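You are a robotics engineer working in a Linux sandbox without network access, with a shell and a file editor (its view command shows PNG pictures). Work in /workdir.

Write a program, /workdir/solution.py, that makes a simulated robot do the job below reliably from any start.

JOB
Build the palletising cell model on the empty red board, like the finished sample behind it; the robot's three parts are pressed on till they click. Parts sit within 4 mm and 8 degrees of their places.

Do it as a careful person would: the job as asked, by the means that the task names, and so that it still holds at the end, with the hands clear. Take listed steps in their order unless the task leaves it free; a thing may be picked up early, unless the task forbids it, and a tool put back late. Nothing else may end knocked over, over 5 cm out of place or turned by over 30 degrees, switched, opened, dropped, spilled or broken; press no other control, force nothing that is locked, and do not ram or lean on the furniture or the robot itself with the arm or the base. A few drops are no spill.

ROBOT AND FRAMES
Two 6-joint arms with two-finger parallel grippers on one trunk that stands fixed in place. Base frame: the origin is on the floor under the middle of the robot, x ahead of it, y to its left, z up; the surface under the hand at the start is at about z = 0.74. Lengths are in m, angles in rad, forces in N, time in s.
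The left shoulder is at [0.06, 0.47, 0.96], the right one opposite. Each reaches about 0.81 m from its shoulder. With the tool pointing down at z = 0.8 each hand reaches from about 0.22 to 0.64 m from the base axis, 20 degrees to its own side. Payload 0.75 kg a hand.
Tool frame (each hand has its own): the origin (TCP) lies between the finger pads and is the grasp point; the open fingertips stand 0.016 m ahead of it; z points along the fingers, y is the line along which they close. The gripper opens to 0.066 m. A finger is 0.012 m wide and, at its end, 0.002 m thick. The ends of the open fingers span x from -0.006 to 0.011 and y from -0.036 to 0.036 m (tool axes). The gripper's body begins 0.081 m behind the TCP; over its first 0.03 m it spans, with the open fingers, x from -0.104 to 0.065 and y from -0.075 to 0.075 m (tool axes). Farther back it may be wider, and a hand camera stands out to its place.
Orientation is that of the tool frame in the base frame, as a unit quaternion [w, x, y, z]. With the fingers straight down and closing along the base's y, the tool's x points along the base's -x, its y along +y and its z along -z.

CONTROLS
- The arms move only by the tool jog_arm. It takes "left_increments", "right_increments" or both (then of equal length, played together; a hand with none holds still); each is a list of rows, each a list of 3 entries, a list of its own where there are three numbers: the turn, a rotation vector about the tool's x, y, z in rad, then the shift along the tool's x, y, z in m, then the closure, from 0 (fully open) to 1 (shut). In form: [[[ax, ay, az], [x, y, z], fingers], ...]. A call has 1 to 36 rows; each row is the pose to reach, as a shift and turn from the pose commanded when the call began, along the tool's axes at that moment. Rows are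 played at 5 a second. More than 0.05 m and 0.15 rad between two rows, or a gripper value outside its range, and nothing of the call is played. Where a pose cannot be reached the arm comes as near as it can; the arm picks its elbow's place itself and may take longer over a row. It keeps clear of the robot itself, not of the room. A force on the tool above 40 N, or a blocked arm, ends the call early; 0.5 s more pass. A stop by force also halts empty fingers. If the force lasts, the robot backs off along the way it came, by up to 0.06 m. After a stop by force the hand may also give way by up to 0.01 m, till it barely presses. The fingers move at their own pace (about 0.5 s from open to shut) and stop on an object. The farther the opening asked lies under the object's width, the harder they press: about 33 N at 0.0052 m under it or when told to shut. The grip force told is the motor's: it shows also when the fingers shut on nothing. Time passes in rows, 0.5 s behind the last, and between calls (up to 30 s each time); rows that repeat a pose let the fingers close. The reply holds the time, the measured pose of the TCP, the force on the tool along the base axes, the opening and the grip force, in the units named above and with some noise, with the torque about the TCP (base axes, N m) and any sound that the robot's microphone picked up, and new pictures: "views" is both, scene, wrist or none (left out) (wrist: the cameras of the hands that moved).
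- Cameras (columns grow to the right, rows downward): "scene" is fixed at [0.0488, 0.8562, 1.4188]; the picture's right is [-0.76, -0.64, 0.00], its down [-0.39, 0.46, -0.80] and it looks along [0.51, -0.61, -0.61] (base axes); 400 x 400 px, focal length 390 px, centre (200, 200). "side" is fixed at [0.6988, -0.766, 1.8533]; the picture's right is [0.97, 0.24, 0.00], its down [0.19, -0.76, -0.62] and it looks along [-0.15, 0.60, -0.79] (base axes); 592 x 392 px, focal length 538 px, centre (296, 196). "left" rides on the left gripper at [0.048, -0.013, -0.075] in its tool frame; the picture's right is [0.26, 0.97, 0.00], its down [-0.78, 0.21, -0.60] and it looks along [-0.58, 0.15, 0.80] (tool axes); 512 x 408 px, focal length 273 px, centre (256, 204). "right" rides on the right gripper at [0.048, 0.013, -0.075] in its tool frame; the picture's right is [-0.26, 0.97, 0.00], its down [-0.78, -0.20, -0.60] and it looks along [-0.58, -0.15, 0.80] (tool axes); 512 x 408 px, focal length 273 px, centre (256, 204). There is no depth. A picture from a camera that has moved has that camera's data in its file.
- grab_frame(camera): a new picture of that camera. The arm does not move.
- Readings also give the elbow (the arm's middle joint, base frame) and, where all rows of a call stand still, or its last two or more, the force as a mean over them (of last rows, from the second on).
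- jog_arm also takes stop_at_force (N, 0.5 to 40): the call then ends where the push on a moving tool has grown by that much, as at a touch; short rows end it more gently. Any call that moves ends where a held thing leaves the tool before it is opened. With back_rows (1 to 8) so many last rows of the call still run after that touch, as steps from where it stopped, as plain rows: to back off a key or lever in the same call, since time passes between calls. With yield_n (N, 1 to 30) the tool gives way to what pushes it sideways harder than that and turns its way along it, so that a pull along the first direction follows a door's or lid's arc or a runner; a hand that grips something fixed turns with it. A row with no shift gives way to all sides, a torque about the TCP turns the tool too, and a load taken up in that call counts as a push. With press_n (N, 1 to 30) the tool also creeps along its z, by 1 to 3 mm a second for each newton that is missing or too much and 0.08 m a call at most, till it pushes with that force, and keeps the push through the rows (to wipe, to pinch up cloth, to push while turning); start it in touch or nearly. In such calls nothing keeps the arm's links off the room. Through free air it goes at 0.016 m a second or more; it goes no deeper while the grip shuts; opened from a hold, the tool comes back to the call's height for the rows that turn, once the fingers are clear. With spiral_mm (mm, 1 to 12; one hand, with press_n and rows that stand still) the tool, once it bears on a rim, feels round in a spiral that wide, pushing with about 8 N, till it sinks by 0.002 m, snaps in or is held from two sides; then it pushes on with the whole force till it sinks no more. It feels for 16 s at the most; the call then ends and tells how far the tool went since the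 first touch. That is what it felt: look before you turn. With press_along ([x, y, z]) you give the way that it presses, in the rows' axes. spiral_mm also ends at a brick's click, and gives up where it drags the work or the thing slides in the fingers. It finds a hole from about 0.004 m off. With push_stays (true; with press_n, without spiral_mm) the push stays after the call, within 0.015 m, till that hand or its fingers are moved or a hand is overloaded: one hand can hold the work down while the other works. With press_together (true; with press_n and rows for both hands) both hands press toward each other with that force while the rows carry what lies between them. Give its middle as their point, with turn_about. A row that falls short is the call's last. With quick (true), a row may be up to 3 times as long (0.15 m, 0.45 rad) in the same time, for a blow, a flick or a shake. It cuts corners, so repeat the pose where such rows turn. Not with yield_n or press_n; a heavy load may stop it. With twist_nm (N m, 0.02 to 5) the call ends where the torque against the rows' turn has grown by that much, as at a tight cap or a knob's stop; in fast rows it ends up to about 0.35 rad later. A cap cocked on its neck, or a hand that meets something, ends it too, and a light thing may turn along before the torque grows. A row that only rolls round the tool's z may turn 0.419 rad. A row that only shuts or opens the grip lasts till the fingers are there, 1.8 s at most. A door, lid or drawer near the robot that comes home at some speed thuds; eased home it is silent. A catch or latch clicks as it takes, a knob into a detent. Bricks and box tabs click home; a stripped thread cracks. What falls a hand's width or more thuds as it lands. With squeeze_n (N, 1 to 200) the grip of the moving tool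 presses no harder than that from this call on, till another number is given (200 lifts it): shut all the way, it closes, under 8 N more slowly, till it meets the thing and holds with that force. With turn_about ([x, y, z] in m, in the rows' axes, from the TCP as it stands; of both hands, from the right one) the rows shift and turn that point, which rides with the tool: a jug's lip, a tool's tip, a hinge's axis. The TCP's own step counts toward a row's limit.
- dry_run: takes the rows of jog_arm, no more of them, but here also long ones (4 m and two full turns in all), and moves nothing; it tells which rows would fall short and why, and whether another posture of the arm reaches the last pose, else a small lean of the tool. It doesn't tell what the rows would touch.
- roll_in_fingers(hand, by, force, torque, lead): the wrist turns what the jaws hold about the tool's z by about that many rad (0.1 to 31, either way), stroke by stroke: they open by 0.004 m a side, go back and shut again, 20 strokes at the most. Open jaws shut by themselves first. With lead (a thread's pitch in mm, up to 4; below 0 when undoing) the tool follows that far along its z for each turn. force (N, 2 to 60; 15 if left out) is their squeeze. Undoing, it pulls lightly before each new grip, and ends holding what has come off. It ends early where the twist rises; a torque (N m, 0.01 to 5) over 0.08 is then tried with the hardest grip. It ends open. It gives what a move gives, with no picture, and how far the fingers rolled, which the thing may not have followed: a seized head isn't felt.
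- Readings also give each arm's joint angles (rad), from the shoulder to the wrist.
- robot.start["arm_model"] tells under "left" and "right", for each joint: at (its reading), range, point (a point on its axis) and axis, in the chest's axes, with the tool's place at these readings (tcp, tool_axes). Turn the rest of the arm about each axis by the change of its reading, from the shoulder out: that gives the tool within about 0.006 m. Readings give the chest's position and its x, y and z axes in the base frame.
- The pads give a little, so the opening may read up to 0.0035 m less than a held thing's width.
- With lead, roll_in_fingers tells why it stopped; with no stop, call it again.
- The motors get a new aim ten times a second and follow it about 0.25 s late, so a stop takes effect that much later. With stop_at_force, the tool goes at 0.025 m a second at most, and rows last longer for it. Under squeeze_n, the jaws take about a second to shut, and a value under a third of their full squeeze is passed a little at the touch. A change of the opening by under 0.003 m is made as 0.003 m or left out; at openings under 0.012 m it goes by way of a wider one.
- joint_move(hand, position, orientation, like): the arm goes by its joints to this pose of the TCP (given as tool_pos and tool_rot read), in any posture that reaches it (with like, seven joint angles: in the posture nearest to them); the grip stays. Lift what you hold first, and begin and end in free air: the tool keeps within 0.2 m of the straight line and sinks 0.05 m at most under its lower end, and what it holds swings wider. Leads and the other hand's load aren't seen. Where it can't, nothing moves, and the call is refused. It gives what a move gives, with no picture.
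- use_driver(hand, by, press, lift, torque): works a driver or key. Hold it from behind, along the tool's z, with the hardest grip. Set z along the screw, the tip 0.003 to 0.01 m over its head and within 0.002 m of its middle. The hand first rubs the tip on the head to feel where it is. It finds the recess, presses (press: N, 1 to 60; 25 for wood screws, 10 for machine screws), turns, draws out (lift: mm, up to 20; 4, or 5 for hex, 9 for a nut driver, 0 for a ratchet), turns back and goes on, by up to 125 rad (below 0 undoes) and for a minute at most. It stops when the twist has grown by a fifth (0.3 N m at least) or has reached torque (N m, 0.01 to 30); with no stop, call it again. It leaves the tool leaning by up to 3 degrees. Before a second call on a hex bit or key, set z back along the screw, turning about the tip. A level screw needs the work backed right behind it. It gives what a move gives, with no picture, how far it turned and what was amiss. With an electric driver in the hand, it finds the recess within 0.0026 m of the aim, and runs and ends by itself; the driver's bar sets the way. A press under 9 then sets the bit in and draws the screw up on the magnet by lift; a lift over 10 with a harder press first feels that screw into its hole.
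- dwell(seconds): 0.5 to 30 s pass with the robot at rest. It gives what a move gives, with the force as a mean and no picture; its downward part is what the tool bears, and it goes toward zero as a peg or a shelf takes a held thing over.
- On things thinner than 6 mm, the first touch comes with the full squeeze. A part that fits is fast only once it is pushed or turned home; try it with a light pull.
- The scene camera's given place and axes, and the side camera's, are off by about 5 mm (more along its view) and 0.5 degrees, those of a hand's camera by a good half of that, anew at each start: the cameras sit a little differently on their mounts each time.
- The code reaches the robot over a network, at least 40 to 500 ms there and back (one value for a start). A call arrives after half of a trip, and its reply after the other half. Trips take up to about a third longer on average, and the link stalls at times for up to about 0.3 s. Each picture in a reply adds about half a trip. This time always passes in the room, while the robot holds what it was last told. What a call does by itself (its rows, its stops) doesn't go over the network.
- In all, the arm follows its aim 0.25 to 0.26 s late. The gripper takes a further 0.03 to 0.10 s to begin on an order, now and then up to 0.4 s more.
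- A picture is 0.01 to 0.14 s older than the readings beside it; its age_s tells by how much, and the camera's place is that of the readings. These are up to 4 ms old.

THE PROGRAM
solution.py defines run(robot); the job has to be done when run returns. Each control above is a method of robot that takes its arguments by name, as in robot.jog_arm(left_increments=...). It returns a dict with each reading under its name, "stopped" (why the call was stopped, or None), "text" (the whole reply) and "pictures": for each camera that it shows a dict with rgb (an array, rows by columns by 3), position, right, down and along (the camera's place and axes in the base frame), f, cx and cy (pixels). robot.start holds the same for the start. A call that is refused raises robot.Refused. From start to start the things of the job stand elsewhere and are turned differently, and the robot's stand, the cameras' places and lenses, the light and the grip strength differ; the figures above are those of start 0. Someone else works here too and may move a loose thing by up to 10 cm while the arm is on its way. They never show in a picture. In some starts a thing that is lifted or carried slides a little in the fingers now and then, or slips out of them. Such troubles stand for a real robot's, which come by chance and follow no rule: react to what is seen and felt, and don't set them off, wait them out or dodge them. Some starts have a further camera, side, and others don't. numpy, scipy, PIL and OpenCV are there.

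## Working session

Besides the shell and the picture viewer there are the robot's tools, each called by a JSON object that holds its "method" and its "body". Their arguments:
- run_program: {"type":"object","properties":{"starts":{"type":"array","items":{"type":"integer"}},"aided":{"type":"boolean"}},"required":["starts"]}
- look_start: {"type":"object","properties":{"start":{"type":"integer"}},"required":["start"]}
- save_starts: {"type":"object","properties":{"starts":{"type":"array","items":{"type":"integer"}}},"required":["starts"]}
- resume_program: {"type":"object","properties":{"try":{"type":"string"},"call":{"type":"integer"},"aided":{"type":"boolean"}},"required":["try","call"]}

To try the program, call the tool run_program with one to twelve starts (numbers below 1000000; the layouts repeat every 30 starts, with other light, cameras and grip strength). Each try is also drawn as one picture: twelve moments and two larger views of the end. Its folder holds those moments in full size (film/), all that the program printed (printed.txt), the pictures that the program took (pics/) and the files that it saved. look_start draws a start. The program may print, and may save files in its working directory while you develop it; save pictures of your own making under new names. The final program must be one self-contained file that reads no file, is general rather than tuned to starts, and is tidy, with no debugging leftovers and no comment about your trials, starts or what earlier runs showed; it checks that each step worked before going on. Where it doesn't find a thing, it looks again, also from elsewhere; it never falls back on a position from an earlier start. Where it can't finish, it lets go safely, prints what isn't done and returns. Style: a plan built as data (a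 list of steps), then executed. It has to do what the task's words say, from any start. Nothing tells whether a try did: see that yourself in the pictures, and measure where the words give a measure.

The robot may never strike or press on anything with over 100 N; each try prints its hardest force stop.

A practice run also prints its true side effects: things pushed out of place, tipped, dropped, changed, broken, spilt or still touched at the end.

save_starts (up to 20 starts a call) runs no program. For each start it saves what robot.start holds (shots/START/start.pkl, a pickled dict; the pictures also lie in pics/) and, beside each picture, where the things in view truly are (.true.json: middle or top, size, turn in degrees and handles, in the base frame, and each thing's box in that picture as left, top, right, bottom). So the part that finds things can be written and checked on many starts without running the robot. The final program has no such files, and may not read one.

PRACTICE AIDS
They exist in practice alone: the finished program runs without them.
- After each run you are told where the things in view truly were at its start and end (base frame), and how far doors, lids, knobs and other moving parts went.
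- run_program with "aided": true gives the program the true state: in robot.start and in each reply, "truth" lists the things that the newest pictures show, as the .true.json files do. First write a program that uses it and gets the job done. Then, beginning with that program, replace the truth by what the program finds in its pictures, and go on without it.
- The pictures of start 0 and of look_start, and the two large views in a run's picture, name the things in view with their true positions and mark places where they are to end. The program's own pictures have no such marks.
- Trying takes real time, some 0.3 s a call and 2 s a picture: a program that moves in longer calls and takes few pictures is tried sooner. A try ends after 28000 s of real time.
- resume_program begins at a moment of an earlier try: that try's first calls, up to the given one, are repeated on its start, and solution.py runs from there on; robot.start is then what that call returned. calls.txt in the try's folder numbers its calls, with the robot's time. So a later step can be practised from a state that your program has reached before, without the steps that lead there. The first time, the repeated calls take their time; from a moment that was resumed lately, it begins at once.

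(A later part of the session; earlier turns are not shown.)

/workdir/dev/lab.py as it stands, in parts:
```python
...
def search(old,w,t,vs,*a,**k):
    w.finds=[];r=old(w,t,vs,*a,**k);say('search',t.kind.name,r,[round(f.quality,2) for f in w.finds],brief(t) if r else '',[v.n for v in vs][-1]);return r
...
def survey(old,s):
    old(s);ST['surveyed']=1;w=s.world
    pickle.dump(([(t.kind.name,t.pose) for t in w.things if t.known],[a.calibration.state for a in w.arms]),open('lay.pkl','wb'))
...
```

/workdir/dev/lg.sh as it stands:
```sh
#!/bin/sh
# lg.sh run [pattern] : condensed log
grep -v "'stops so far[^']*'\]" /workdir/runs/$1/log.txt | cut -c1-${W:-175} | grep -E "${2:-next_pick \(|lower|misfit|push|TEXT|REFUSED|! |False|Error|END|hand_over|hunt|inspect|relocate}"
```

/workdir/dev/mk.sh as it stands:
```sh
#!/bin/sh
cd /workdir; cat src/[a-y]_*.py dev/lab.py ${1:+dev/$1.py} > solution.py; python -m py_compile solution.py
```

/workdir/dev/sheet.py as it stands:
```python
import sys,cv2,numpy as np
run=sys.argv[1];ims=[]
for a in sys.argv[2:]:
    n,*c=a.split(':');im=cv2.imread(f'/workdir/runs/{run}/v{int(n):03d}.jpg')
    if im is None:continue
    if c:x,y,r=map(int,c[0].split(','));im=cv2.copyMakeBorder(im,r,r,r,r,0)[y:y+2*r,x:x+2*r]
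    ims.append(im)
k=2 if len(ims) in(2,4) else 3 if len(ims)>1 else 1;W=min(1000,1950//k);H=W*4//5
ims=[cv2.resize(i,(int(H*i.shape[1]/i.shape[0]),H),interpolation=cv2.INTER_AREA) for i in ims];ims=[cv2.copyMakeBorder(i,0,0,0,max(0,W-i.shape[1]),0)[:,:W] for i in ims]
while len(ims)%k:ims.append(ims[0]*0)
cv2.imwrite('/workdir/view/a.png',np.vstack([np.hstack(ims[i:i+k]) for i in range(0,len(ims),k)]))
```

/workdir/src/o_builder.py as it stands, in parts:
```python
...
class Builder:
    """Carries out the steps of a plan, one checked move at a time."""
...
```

View /workdir/view/a.png

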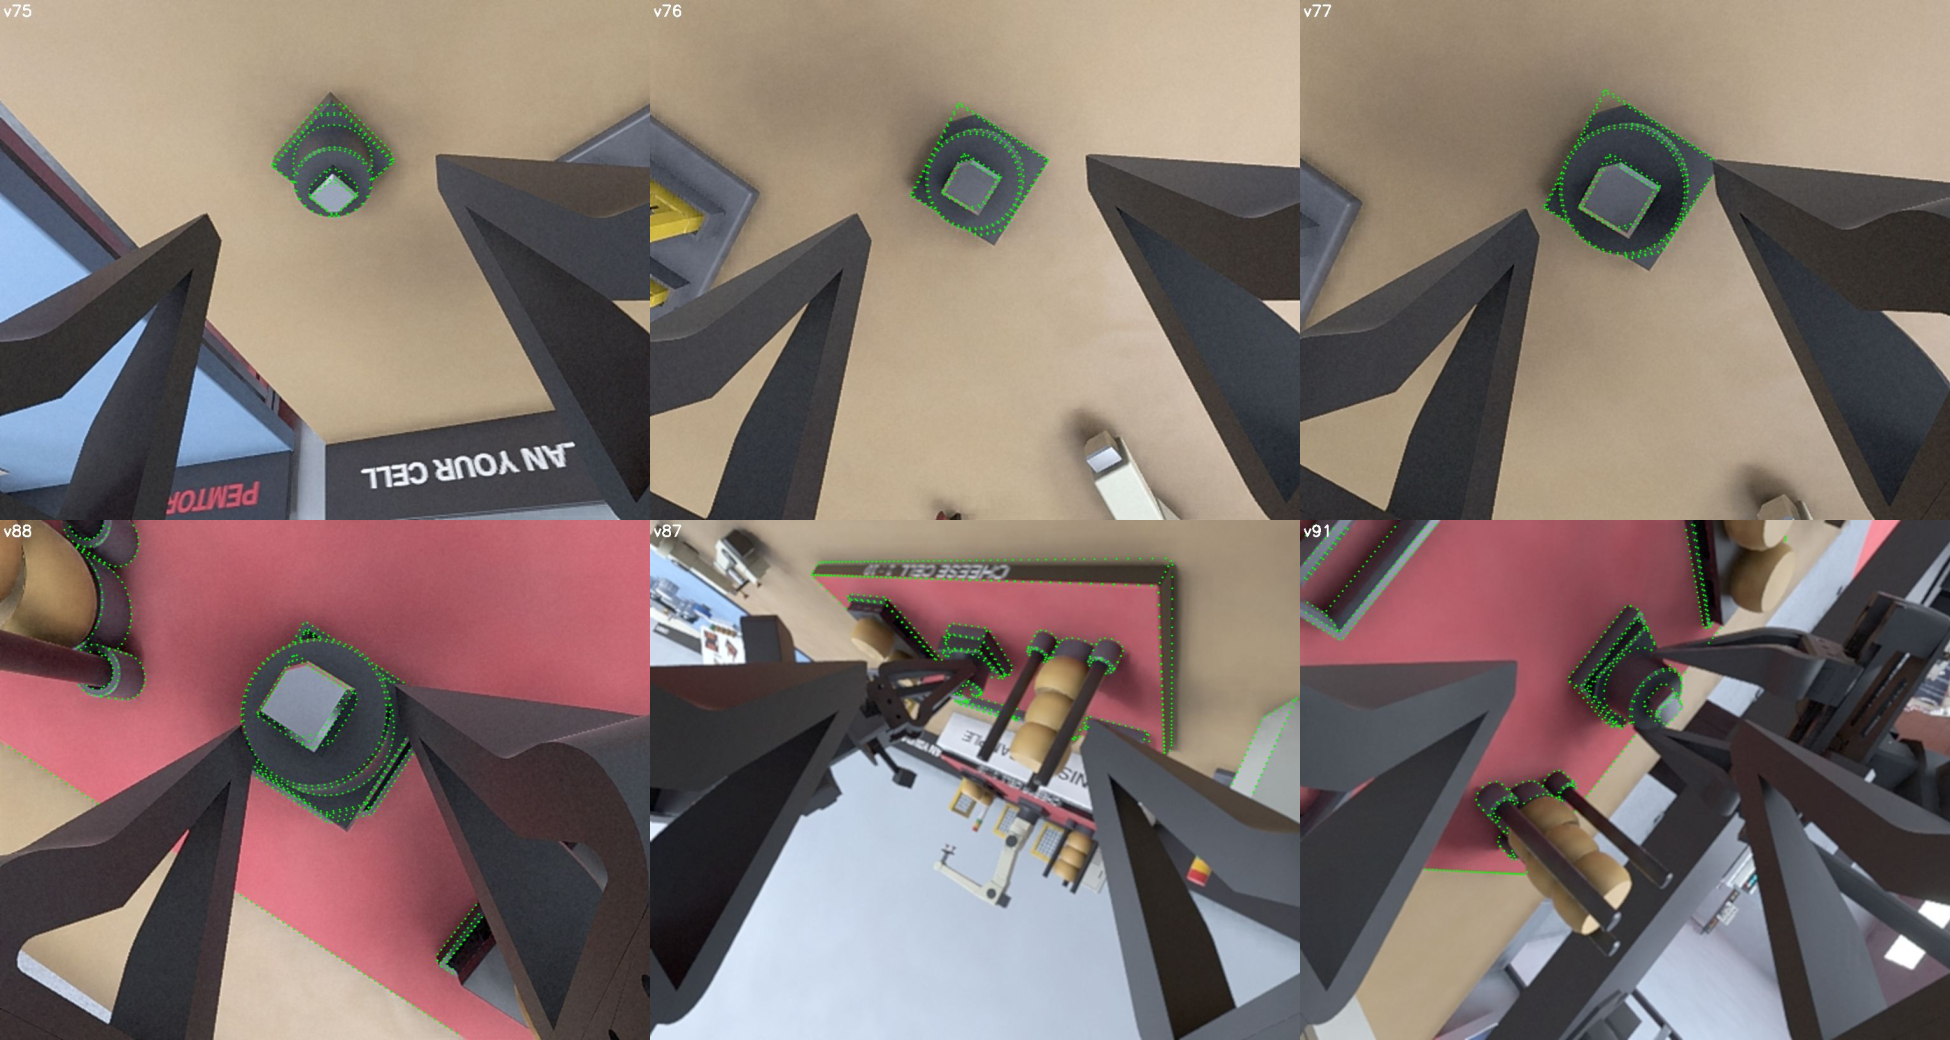

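```bash
cd /workdir; W=150 sh dev/lg.sh 023_start67 "next_pick \(|lower|TEXT|REFUSED|! |False|Error|END|hand_over|hunt|inspect|relocate|audit|search|take w" | sed -n '15,100p'; export OMP_NUM_THREADS=1;  grep "search forearm" runs/023_start73/log.txt runs/023_start67/log.txt | cut -c1-160 | head -5; python dev/t_plan.py 67 73
```

```text
[25 55s c15 w82] > hunt
[25 55s c19 w98] < next_pick ('magazine wheel 1', 'wheel@[466.3 449.9 752.3]', np.float64(0.0), 'Put')
[33 86s c19 w118]  take width 39.4 pad off [-0.1 -0.7  0.9] tilt 0
[46 112s c20 w148]  lower wheel sunk -0.7/0 doubt 0.50 from [ 0.4 -0.2  4. ] to [-0.  -0.1  0.7] turn [-0.  -0.1 -0.1] tilt 0
[54 123s c22 w159] < next_pick ('magazine wheel 2', 'wheel@[451.6 276.2 752.3]', np.float64(0.0), 'Put')
[61 138s c23 w170]  take width 39.4 pad off [-0.1  0.1  0.6] tilt 0
[76 166s c24 w203]  lower wheel sunk -1.8/0 doubt 0.68 from [-0.6 -0.6  3.2] to [0.2 0.5 1.8] turn [-0.1 -0.1 -0.1] tilt 0
[84 177s c25 w213] < next_pick ('magazine wheel 3', 'wheel@[476.2 349.9 752.2]', np.float64(0.0), 'Put')
[91 191s c25 w223]  take width 39.4 pad off [ 0.4 -0.3  1. ] tilt 0
[105 219s c26 w253]  lower wheel sunk -1.3/0 doubt 0.63 from [ 0.7 -1.3  5.2] to [-0.5  0.   1.3] turn [-0.3 -0.2 -0.1] tilt 0
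[113 229s c27 w264] v26 l cabinet False 0.29 n76 [0. 0. 0. 0. 0. 0.] [-45.9]
[113 229s c28 w264] < next_pick ('post 1', 'post@[572.8 315.7 798.2]', np.float64(0.4), 'Put')
[123 248s c29 w278]  take width 8.4 pad off [ 0.1 -0.3  0.2] tilt 10
[140 300s c32 w341]  v32 r rod rack False 0.46 n51 [0. 0. 0. 0. 0. 0.] 
[160 346s c35 w393]  lower post sunk 7.5/14 doubt 1.36 from [ 0.9 -0.4 20.4] to [ 1.5 -1.9  6.5] turn [-0.1 -0.2 -0.1] tilt 5
[163 349s c37 w399]  v36 r post False 0.30/0.12 n26 [0. 0. 0. 0. 0. 0.] 
[164 349s c37 w402]  v37 l post False 0.19/0.35 n43 [0. 0. 0. 0. 0. 0.] 
[165 354s c37 w403] ! put Trouble('there is nothing between the fingers')
[167 357s c38 w406] < next_pick ('post 1', 'post@[461.2  50.6 812.3]', np.float64(0.5), 'Put')
[172 373s c39 w418]  v38 l cabinet False 0.30 n94 [0. 0. 0. 0. 0. 0.] [-45.9]
[172 373s c39 w418]  v38 l post False 0.04/0.09 n28 [0. 0. 0. 0. 0. 0.] 
[172 373s c39 w418]  > relocate post@[461.2  50.6 812.3]
[172 373s c39 w418]   search post False [0, 0, 0, 0, 0]  38
[172 373s c39 w418]  < relocate False
[175 384s c40 w427]   v39 r post False 0.15/0.15 n79 [0. 0. 0. 0. 0. 0.] 
[175 384s c40 w427]   > relocate post@[461.3  50.6 812.3]
[175 384s c40 w427]    search post False [0, 0, 0.02, 0, 0]  39
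[175 384s c40 w427]   < relocate False
[177 391s c41 w433]   v40 r post False 0.13/0.29 n57 [0. 0. 0. 0. 0. 0.] 
[177 391s c41 w433]   > relocate post@[461.4  50.7 812.3]
[177 391s c41 w433]    search post True [0, 0, 0.5, 0, 0.02] post@[238.1 264.2 790. ] 40
[177 391s c41 w433]   < relocate True
[177 391s c41 w433]  ! confirm Trouble('the post has moved')
[177 391s c41 w433] ! pick Trouble('the post has moved')
[177 391s c42 w434] < next_pick ('post 1', 'post@[572.6 268.4 798.2]', np.float64(0.4), 'Put')
[189 419s c42 w452]  take width 8.6 pad off [ 0.5 -0.1 -0.9] tilt 0
[195 434s c43 w469]  v43 l post False 0.54/0.62 n63 [0. 0. 0. 0. 0. 0.] 
[206 458s c47 w497]  v47 l post False 0.49/0.56 n60 [0. 0. 0. 0. 0. 0.] 
[213 474s c47 w512]  lower post sunk 13.4/14 doubt 0.65 from [-0.3  0.1 18.8] to [-0.4  0.3  0.6] turn [0.  0.  0.2] tilt 0
[221 487s c50 w527] < next_pick ('post 2', 'post@[238.1 263.9 790. ]', np.float64(0.3), 'Put')
[226 507s c51 w540]  v50 l post False 0.03/0.09 n38 [0. 0. 0. 0. 0. 0.] 
[226 507s c51 w540]  > relocate post@[238.2 263.8 790. ]
[226 507s c51 w540]   search post False [0, 0, 0]  50
[226 507s c51 w540]  < relocate False
[229 517s c52 w547]   v51 r post False 0.02/0.10 n74 [0. 0. 0. 0. 0. 0.] 
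[229 517s c52 w547]   > relocate post@[238.3 263.7 790. ]
[229 517s c52 w548]    search post False []  51
[229 517s c52 w548]   < relocate False
[233 527s c52 w554]   v52 r post False 0.33/0.58 n80 [0. 0. 0. 0. 0. 0.] 
[233 527s c52 w554]   > relocate post@[238.3 263.7 790. ]
[233 527s c52 w555]    search post False [0]  52
[233 527s c52 w555]   < relocate False
[233 527s c52 w555]  ! confirm Trouble('the post is not where it was')
[233 527s c52 w555] ! pick Trouble('the post is not where it was')
[233 527s c52 w555]  > hunt
[236 532s c53 w558]   search post False []  53
[239 538s c53 w562]   search post False []  54
[241 541s c53 w565]   search post False [0.18, 0.16]  55
[243 544s c53 w567]   search post False [0, 0, 0]  56
[245 548s c54 w571]   search post False []  57
[247 554s c54 w574]   search post False [0]  58
[249 558s c55 w577]   search post False [0, 0, 0]  59
[252 569s c55 w583]   search post False []  60
[254 572s c55 w586]   search post False [0]  61
[258 585s c56 w593]   search post False [0, 0, 0]  62
[260 588s c56 w596]   search post False []  63
[262 591s c56 w599]   search post False [0.07, 0]  64
[264 597s c57 w603]   search post False [0, 0, 0]  65
[266 604s c57 w608]   search post False []  66
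[268 608s c58 w612]   search post False [0, 0, 0, 0]  67
[270 612s c58 w615]   search post False [0.29, 0]  68
[272 619s c59 w620]   search post False [0]  69
[276 631s c59 w628]   search post False [0]  70
[278 636s c59 w631]   search post False [0]  71
[280 643s c60 w636]   search post False [0, 0]  72
[284 654s c60 w643]   search post False []  73
[284 654s c60 w643] < next_pick ('post 2', 'post@[572.6 220.3 798.1]', np.float64(0.3), 'Put')
[292 672s c61 w656]  take width 8.6 pad off [-0.1  0.   0.4] tilt 0
[321 743s c66 w736]  lower post sunk 13.6/14 doubt 0.65 from [ 0.2 -0.6 18.9] to [-0.1  0.1  0.4] turn [-0.1  0.   0.2] tilt 11
[329 757s c70 w751] < next_pick ('pallet', 'pallet@[ 326.  -324.6  748. ]', np.float64(0.4), 'Put')
[342 789s c71 w771]  take width 55.2 pad off [-0.  -0.4 -0.3] tilt 10
[355 823s c73 w808]  lower pallet sunk 4.6/5 doubt 0.39 from [0.1 0.  8.5] to [-0.6 -0.2  0.4] turn [-0.1 -0.1 -0.1] tilt 10
[362 834s c76 w819] < next_pick ('pallet wheel 1', 'wheel@[351.4 252.5 752.3]', np.float64(2.1), 'Put')
[367 854s c77 w832]  v91 l wheel False 0.04/0.09 n107 [0. 0. 0. 0. 0. 0.] 
[367 854s c77 w833]  > relocate wheel@[351.4 252.5 752.3]
[367 854s c77 w833]   search wheel True [0.84] wheel@[332.5 269.9 752.3] 91
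runs/023_start73/log.txt:[24 55s c19 w121] search forearm True [0.67, 0.67, 0.09, 0.06, 0.12, 0.08, 0, 0] forearm@[ 363.3 -424.   756.1] 8
runs/023_start67/log.txt:[25 55s c14 w73] search forearm True [0.08, 0.13, 0.69] forearm@[292.7 -32.7 755.9] 8
67 mawh1 mawh2 mawh3 po1 po2 po3 pa pawh1:T2.1 pawh2:T2.1 ba be:P5.5 ca fe1:3.9 fe2 fe3 upar:T5.5 !!forearm(picks [0] fin 16) 3+4s
73 mawh1 mawh2 mawh3 po2 po1 po3 pa pawh1 ba be pawh2 ca:T3.6 fe1 fe2 fe3 upar:P4.5 !!forearm(picks [41] fin 0) 2+3s
```

```bash
cd /workdir; grep -E "^\[(1[2-5][0-9]|16[0-5]) " runs/023_start67/log.txt | cut -c1-130; python dev/sheet.py 023_start67 30 31 32 33 34 35
```

```text
[123 248s c29 w278]  take width 8.4 pad off [ 0.1 -0.3  0.2] tilt 10
[125 253s c29 w283] > put post@[574.6 314.7 851.9]
[129 261s c29 w292]  v29 l board True 0.92 n624 [ 0.3  0.  -0.1  0.3  1.5 -0.4] 
[129 261s c30 w293]  v29 l rod rack True 0.89/0.93 n38 [-0.   0.   0.1  0.4 -0.3 -0.1] 
[129 261s c30 w293]  v29 l post True 0.84/0.99 n21 [ 10.4 -15.6   0.3  26.5  18.2   4. ] 
[133 274s c31 w308]  v30 l board True 0.78 n394 [-0.   0.1 -0.1  0.1 -0.3  0.3] 
[136 286s c31 w325]  v31 r board True 0.90 n537 [ 0.1 -0.3  1.2  2.4  4.8  2.2] 
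[136 286s c31 w325]  v31 r forearm True 0.94 n194 [ 0.2 -0.1 -0.1  0.1 -0.1  1. ] 
[136 286s c32 w325]  v31 r post True 0.22/0.95 n92 [-10.4  16.3   0.5 -31.2 -19.4  -2.7] 
[140 300s c32 w340]  v32 r board True 0.84 n710 [ 0.1  0.1  0.2 -0.9  0.6  1.2] 
[140 300s c32 w341]  v32 r rod rack False 0.46 n51 [0. 0. 0. 0. 0. 0.] 
[140 300s c33 w341]  v32 r post True 0.94 n56 [-0.6 -0.3 -0.4  2.2 -2.   1.2] 
[144 315s c33 w357]  v33 r board True 0.93 n621 [ 0.   0.   0.   0.7 -0.3 -0.4] 
[144 315s c33 w357]  v33 r rod rack True 0.95 n32 [ 0.1 -0.   0.2 -0.6  0.2  0.3] 
[144 315s c33 w357]  v33 r post True 0.82 n58 [ 0.  -0.2  0.  -0.7 -0.3 -0.4] 
[150 326s c34 w369]  v34 r board True 0.93 n616 [ 0.   0.1 -0.1  0.1  0.  -0.1] 
[150 326s c34 w370]  v34 r rod rack True 0.93 n32 [ 0.  -0.   0.  -0.1  0.1  0. ] 
[150 326s c34 w370]  v34 r post True 0.86 n89 [0.  0.1 0.1 0.5 0.6 0.2] 
[151 326s c34 w371]  v35 l board True 0.83 n399 [-0.1 -0.   0.1  0.4  0.3  0.4] 
[151 326s c34 w371]  v35 l rod rack True 0.94 n50 [ 0.  -0.   0.   0.1  0.1  0.3] 
[151 326s c34 w372]  v35 l post True 0.48/0.94 n22 [-2.7  3.   0.5 -3.7 -2.1  4.4] 
[160 346s c35 w393]  lower post sunk 7.5/14 doubt 1.36 from [ 0.9 -0.4 20.4] to [ 1.5 -1.9  6.5] turn [-0.1 -0.2 -0.1] tilt 5
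[160 346s c35 w393]  > ease post@[461.1  50.5 812.2]
[163 349s c36 w398]  v36 r board True 0.89/0.90 n607 [-0.   0.  -0.1 -0.2  0.1  0.1] 
[163 349s c36 w398]  v36 r rod rack True 0.91 n34 [-0.  -0.   0.  -0.1  0.1 -0. ] 
[163 349s c37 w399]  v36 r post False 0.30/0.12 n26 [0. 0. 0. 0. 0. 0.] 
[164 349s c37 w401]  v37 l board True 0.87 n373 [-0.1  0.   0.   0.  -0.4  0.3] 
[164 349s c37 w401]  v37 l rod rack True 0.95 n53 [ 0.  -0.   0.   0.1  0.1  0.2] 
[164 349s c37 w402]  v37 l post False 0.19/0.35 n43 [0. 0. 0. 0. 0. 0.] 
[165 354s c37 w403] ! put Trouble('there is nothing between the fingers')
[165 354s c37 w403] > recover
```

View /workdir/view/a.png

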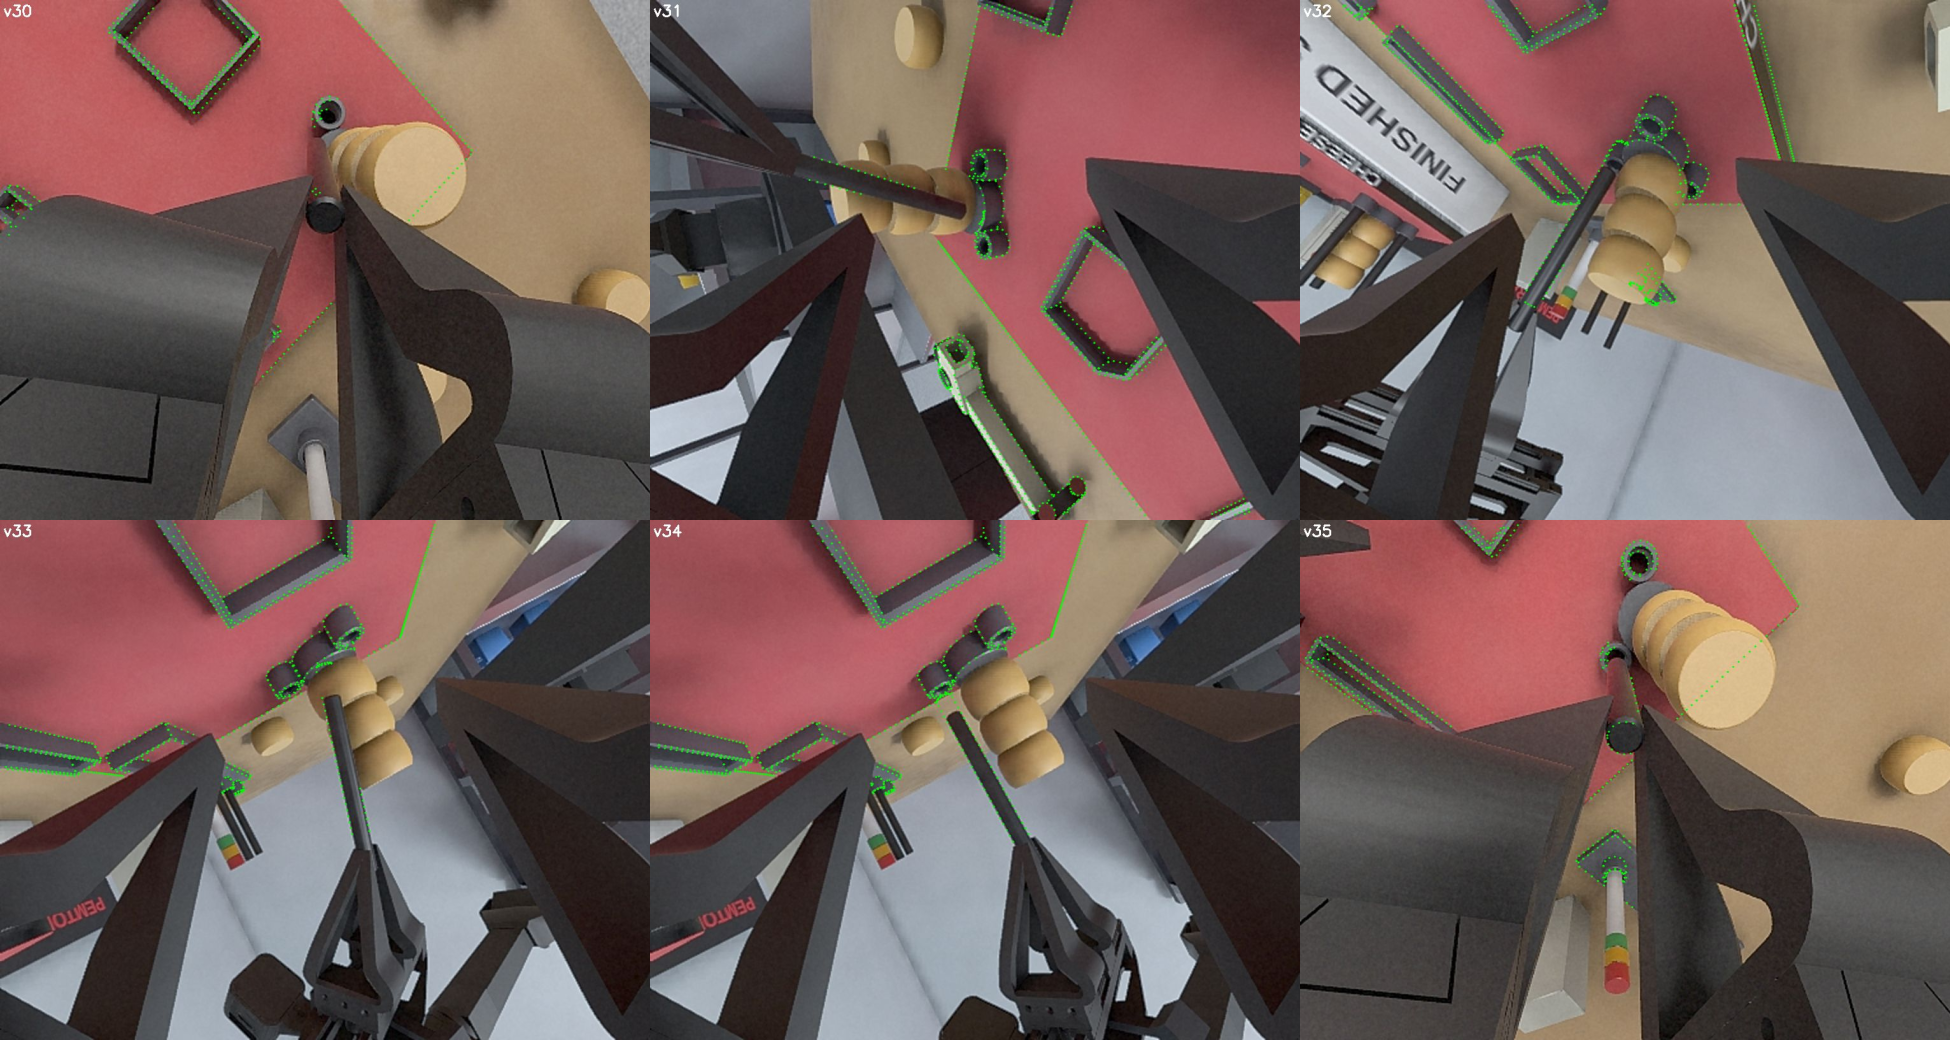

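```bash
cd /workdir; python - <<'E'
import re,glob
for f in sorted(glob.glob('runs/023_*/log.txt')):
    s=f.split('start')[1][:2]
    if s=='64':continue
    for l in open(f):
        m=re.search(r'^\[(\d+) .*? (v\d+ \w \w+( arm| rack)?) (True|False) ([\d./]+) n(\d+) \[([^\]]*)\]',l)
        if m and m[4]=='True':
            v=[float(x) for x in m[7].split()]
            if '/' in m[5] and 'board' not in m[2] and (max(map(abs,v[3:]))>3.5 or max(map(abs,v[:3]))>4.5) and not (s=='68' and 'base' in m[2]) and not(s=='61' and 'cab' in m[2]):print(s,m[1],m[2],m[5],'n'+m[6],v)
        if 'left the tool' in l or ('nothing between' in l and '! ' in l):print(s,l[:110].strip())
E
```

```text
61 278 v59 r pallet 0.86/0.87 n212 [0.1, 0.3, -0.0, -0.4, 0.0, -4.7]
61 [602 1361s c114 w1597] ! put Trouble('there is nothing between the fingers')
61 [824 2044s c213 w2479] ! pick Trouble('there is nothing between the fingers')
61 865 v165 l fence 0.90/0.90 n187 [-0.1, 0.1, 0.6, -0.7, -0.7, -4.0]
61 967 v181 l fence 0.72/0.82 n110 [-6.0, 0.6, -1.9, -1.2, -6.8, 0.1]
61 972 v183 r fence 0.89/0.89 n182 [3.9, -1.0, 0.1, 1.9, 5.2, -0.6]
67 129 v29 l post 0.84/0.99 n21 [10.4, -15.6, 0.3, 26.5, 18.2, 4.0]
67 136 v31 r post 0.22/0.95 n92 [-10.4, 16.3, 0.5, -31.2, -19.4, -2.7]
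67 151 v35 l post 0.48/0.94 n22 [-2.7, 3.0, 0.5, -3.7, -2.1, 4.4]
67 [165 354s c37 w403] ! put Trouble('there is nothing between the fingers')
67 303 v78 r post 0.14/1.00 n80 [7.4, 8.3, -0.0, -11.8, 10.7, 2.7]
67 523 v117 l base 0.89/0.89 n77 [-0.3, 0.2, 0.4, -0.7, -0.5, -6.5]
67 868 v177 l post 0.86/0.88 n47 [11.1, 3.5, -1.5, -1.5, -0.8, 1.9]
67 [890 2058s c171 w2010]  TEXT jog_arm ['stopped in row 5 (left hand): the held thing left the tool; the command
67 [890 2058s c171 w2010] ! put Trouble('stopped in row 5 (left hand): the held thing left the tool; the commande
67 [891 2061s c171 w2011] ! recover Trouble('there is nothing between the fingers')
67 [892 2065s c171 w2013] ! put Trouble('there is nothing between the fingers')
68 26 v9 l cabinet 0.56/0.56 n137 [-0.1, -0.0, 179.8, 0.1, 0.1, 0.3]
69 282 v63 l pallet 0.63/0.67 n41 [-5.9, 1.5, -2.7, -2.4, 0.0, 2.9]
69 313 v69 l pallet 0.85/0.88 n96 [-3.1, -1.4, 0.9, 1.3, 3.5, 4.3]
69 713 v137 r fence 0.80/0.89 n140 [-0.0, -2.2, -0.7, 5.7, -1.4, 8.6]
70 377 v81 l base 0.67/0.75 n104 [-0.6, 0.5, 0.0, 0.4, 0.2, 4.2]
70 387 v82 l base 0.83/0.84 n73 [-0.4, 0.1, -0.4, -0.6, -1.1, -3.9]
70 554 v108 l cabinet 0.88/0.88 n188 [0.0, 0.4, -0.1, -1.0, 1.1, -7.6]
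72 165 v37 r post 0.70/0.85 n56 [-0.7, -0.6, 10.9, -1.4, 1.8, -1.3]
72 211 v48 l post 0.69/0.68 n65 [1.2, 1.9, 0.0, -3.8, 2.8, -0.3]
72 235 v51 r post 1.00/0.98 n58 [2.3, 4.1, -1.0, -2.8, 2.6, 5.0]
72 565 v106 l cabinet 0.39/0.93 n183 [-0.3, -1.2, 0.5, 2.1, -0.2, -17.4]
72 751 v137 l upper arm 0.18/0.84 n340 [-0.5, 3.0, 2.2, 2.0, 0.3, 8.8]
72 768 v140 r upper arm 0.49/0.82 n172 [2.6, 1.0, -1.1, -0.4, 0.2, -5.5]
73 120 v25 l wheel 0.93/0.93 n152 [-1.5, -0.1, 0.0, 0.0, 1.6, -5.5]
73 295 v59 r post 0.80/0.90 n16 [1.8, -0.1, -0.2, -3.3, 4.9, -1.4]
73 296 v60 l post 0.62/0.68 n20 [0.8, 1.6, -5.9, 1.6, 0.0, -0.4]
73 332 v68 r post 0.91/1.00 n80 [2.4, 4.2, -0.1, -5.9, 3.6, 7.1]
73 473 v94 r base 0.89/0.89 n287 [0.3, -0.7, 2.4, 0.8, 0.2, -3.9]
73 595 v113 l cabinet 0.87/0.88 n175 [-3.5, 0.8, -0.1, -1.0, -6.0, -0.3]
73 624 v117 r cabinet 0.93/0.93 n162 [-0.6, -0.8, -0.3, 1.1, -1.0, -5.7]
73 869 v163 l post 0.62/0.83 n58 [-0.0, -0.1, 6.4, 0.5, -1.4, -0.1]
75 130 v30 l post 0.52/0.87 n40 [0.8, 1.4, 0.2, 0.9, -0.4, -8.2]
75 432 v90 r beacon 0.94/0.94 n115 [0.3, 0.1, 0.2, -1.6, 1.5, -8.4]
75 452 v94 l cabinet 0.69/0.69 n242 [0.1, -0.0, 180.0, 0.3, -0.0, 0.5]
75 546 v110 r fence 0.92/0.92 n239 [0.2, 0.9, 0.6, -1.4, 0.4, -4.3]
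75 579 v116 l fence 0.58/0.98 n258 [-1.1, 0.6, 0.3, 0.3, 0.2, 7.8]
75 588 v117 l fence 0.96/0.96 n196 [-0.1, 0.8, -0.2, -0.8, -1.4, -4.1]
77 258 v54 l post 0.69/0.90 n19 [-7.9, -2.3, -0.4, 4.1, -13.5, 1.4]
77 442 v87 l base 0.74/0.75 n70 [-0.2, -0.2, 0.1, 0.2, -1.4, -7.2]
77 573 v106 r cabinet 0.75/0.80 n64 [0.0, 0.4, -1.0, -2.0, -3.6, -0.7]
77 678 v123 l fence 0.88/0.89 n206 [0.1, 0.4, 0.1, -0.5, -0.8, -5.8]
78 193 v46 l post 0.70/0.91 n27 [-5.9, -12.0, 0.2, 20.5, -10.2, -0.2]
78 204 v47 r post 0.89/0.95 n48 [7.2, 8.0, -0.6, -11.9, 10.3, -0.9]
78 205 v48 l post 0.46/0.71 n46 [-0.2, 4.9, 4.4, -1.8, -1.3, -0.2]
78 [211 424s c48 w485] ! put Trouble('there is nothing between the fingers')
78 424 v99 l wheel 0.97/0.97 n116 [0.4, -0.1, 0.1, 0.5, 0.2, -4.1]
78 496 v110 r base 0.73/0.83 n49 [-0.5, 0.2, 0.9, -1.0, 0.2, -6.4]
78 792 v157 l fence 0.96/0.96 n142 [-0.7, -0.5, -0.3, -1.4, -0.8, -4.3]
```

```bash
cd /workdir; p(){ echo "== $1"; awk -v a=$2 -v b=$3 '{n=substr($1,2)+0} n>=a&&n<=b' runs/023_start$1/log.txt | grep -vE " (board|rack) (True|False)|> next_pick" | cut -c1-150; }; p 72 545 566; p 72 745 772;  p 75 122 134; p 67 862 892
```

```text
== 72
[545 1094s c105 w1159] < next_pick ('cabinet', 'cabinet@[295.8 208.1 783. ]', np.float64(0.1), 'Put')
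[545 1094s c105 w1159] > pick cabinet@[295.8 208.1 783. ] left pad[ 0.  0. 72.] z[ 0.  0. -1.] w32 c0.0
[551 1115s c106 w1176]  v104 l cabinet True 0.93 n159 [ 0.  -0.   0.   0.6 -0.5 -0.4] [-30.9]
[554 1119s c106 w1180]  v105 l cabinet True 0.89 n200 [ 0.   0.   0.   0.4 -0.3 -0.1] [-30.9]
[559 1128s c106 w1186]  take width 31.3 pad off [ 0.1 -0.1 -0.2] tilt 0
[561 1132s c106 w1189] > put cabinet@[297.5 207.2 818.1]
[565 1144s c108 w1203]  v106 l cabinet True 0.39/0.93 n183 [ -0.3  -1.2   0.5   2.1  -0.2 -17.4] [-30.9]
== 72
[745 1528s c136 w1618] > put upper arm@[347.9  82.5 951.9]
[751 1550s c138 w1643]  v137 l base True 0.56/0.58 n88 [-0.   0.  -0.1 -0.7  0.9  0. ] [-38.8 -25.3 -32.2]
[751 1550s c139 w1644]  v137 l upper arm True 0.18/0.84 n340 [-0.5  3.   2.2  2.   0.3  8.8] 
[754 1557s c139 w1653]  v138 l base False 0.52 n80 [0. 0. 0. 0. 0. 0.] [-38.8 -25.3 -32.2]
[754 1557s c140 w1654]  v138 l upper arm True 0.87 n424 [-0.  -0.   0.2  0.   0.  -0. ] 
[757 1566s c140 w1663]  v139 r base True 0.59 n77 [ 0.2 -0.5  0.6  1.1  0.1 -0.6] [-38.8 -25.3 -32.2]
[757 1566s c141 w1663]  v139 r upper arm True 0.84 n169 [-0.8 -0.4 -0.3 -0.4 -0.2  2.6] 
[765 1582s c141 w1683]  lower upper arm sunk 3.7/12 doubt 0.81 from [-0.4  0.2 16.7] to [ 0.6 -1.1  8.3] turn [ 0.1  0.1 -0.1] tilt 53
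[765 1582s c141 w1683]  > ease upper arm@[407.  -10.9 856.5]
[768 1584s c143 w1691]  v140 r base False 0.54 n57 [0. 0. 0. 0. 0. 0.] [-38.8 -25.3 -32.2]
[768 1584s c144 w1692]  v140 r upper arm True 0.49/0.82 n172 [ 2.6  1.  -1.1 -0.4  0.2 -5.5] 
[769 1584s c144 w1695]  v141 l base True 0.62 n96 [ 0.2  0.1 -0.3 -0.1  0.6  0.3] [-38.8 -25.3 -32.2]
[769 1584s c145 w1695]  v141 l upper arm True 0.87 n381 [-1.4 -0.2  0.4 -0.1  1.2 -2.3] 
[769 1584s c145 w1695]  holds upper arm True [ 0.8  0.4 -0.5  0.2  0.2  0.8]
== 75
[122 246s c31 w308]  take width 8.5 pad off [ 0.6 -0.3  0.9] tilt 10
[124 251s c31 w312] > put post@[548.9 423.3 848. ]
[128 260s c33 w323]  v29 l post True 0.97 n41 [-0.2 -0.1  0.   0.2 -0.5  0.6] 
[130 265s c33 w330]  v30 l post True 0.52/0.87 n40 [ 0.8  1.4  0.2  0.9 -0.4 -8.2] 
[134 278s c34 w344]  v31 r post True 0.94 n104 [-1.  -1.1 -0.3  0.2  2.5  6.6] 
== 67
[863 1977s c164 w1951]  v176 r forearm True 0.86 n53 [-0.   0.   0.1  0.3 -0.2 -0.1] 
[863 1977s c164 w1952]  search post True [0.59, 0] post@[441.3 -16.  762.1] 176
[863 1977s c164 w1952] < next_pick ('post 3', 'post@[441.3 -16.  762.1]', np.float64(4.7), 'Put')
[863 1977s c164 w1952] > pick post@[441.3 -16.  762.1] left pad[-6.1  0.  89.2] z[ 0.6 -0.  -0.8] w10 c3.6
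[868 2000s c165 w1964]  v177 l post True 0.86/0.88 n47 [11.1  3.5 -1.5 -1.5 -0.8  1.9] 
[872 2009s c166 w1970]  v178 l post True 0.77 n62 [-0.9 -0.6  1.3  0.5  0.3 -0.4] 
[874 2014s c166 w1973]  take width 7.0 pad off [-0.6 -0.2  0.6] tilt 46
[876 2020s c167 w1978] > put post@[440.5 -17.1 950.2]
[880 2031s c167 w1987]  v179 l forearm True 0.77 n101 [ 0.  -0.  -0.  -0.1  0.1  0.1] 
[880 2031s c168 w1988]  v179 l post True 0.58/0.67 n43 [-1.9  4.1  1.6 -2.4  0.5  1.7] 
[884 2040s c169 w1994]  v180 l post True 0.59/0.78 n46 [ 0.3  0.2 -0.4 -0.5  0.4  0.5] 
[888 2052s c170 w2003]  v181 r post True 0.89 n77 [ 0.2 -2.3 -0.2  5.   0.6 -1.7] 
[890 2058s c171 w2010]  TEXT jog_arm ['stopped in row 5 (left hand): the held thing left the tool; the commanded pose is now the measured one']
[890 2058s c171 w2010] ! put Trouble('stopped in row 5 (left hand): the held thing left the tool; the commanded pose is now the measured one')
[890 2058s c171 w2010] > recover
[891 2061s c171 w2011] ! recover Trouble('there is nothing between the fingers')
[891 2061s c171 w2011] > put post@[419.5  19.1 929.8]
[892 2065s c171 w2013] ! put Trouble('there is nothing between the fingers')
[892 2065s c171 w2013] > recover
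```

```bash
cd /workdir; cat dev/only.py; cat > dev/surveyonly.py <<'E'
Builder.build=lambda b,p:b.scout.survey()
Builder.clear_hands=lambda b:None
PLAN=[]
E
sh dev/mk.sh surveyonly
```

```text
PLAN=[s for s in PLAN if s.name in ('fence 1','base','magazine wheel 1')]
```

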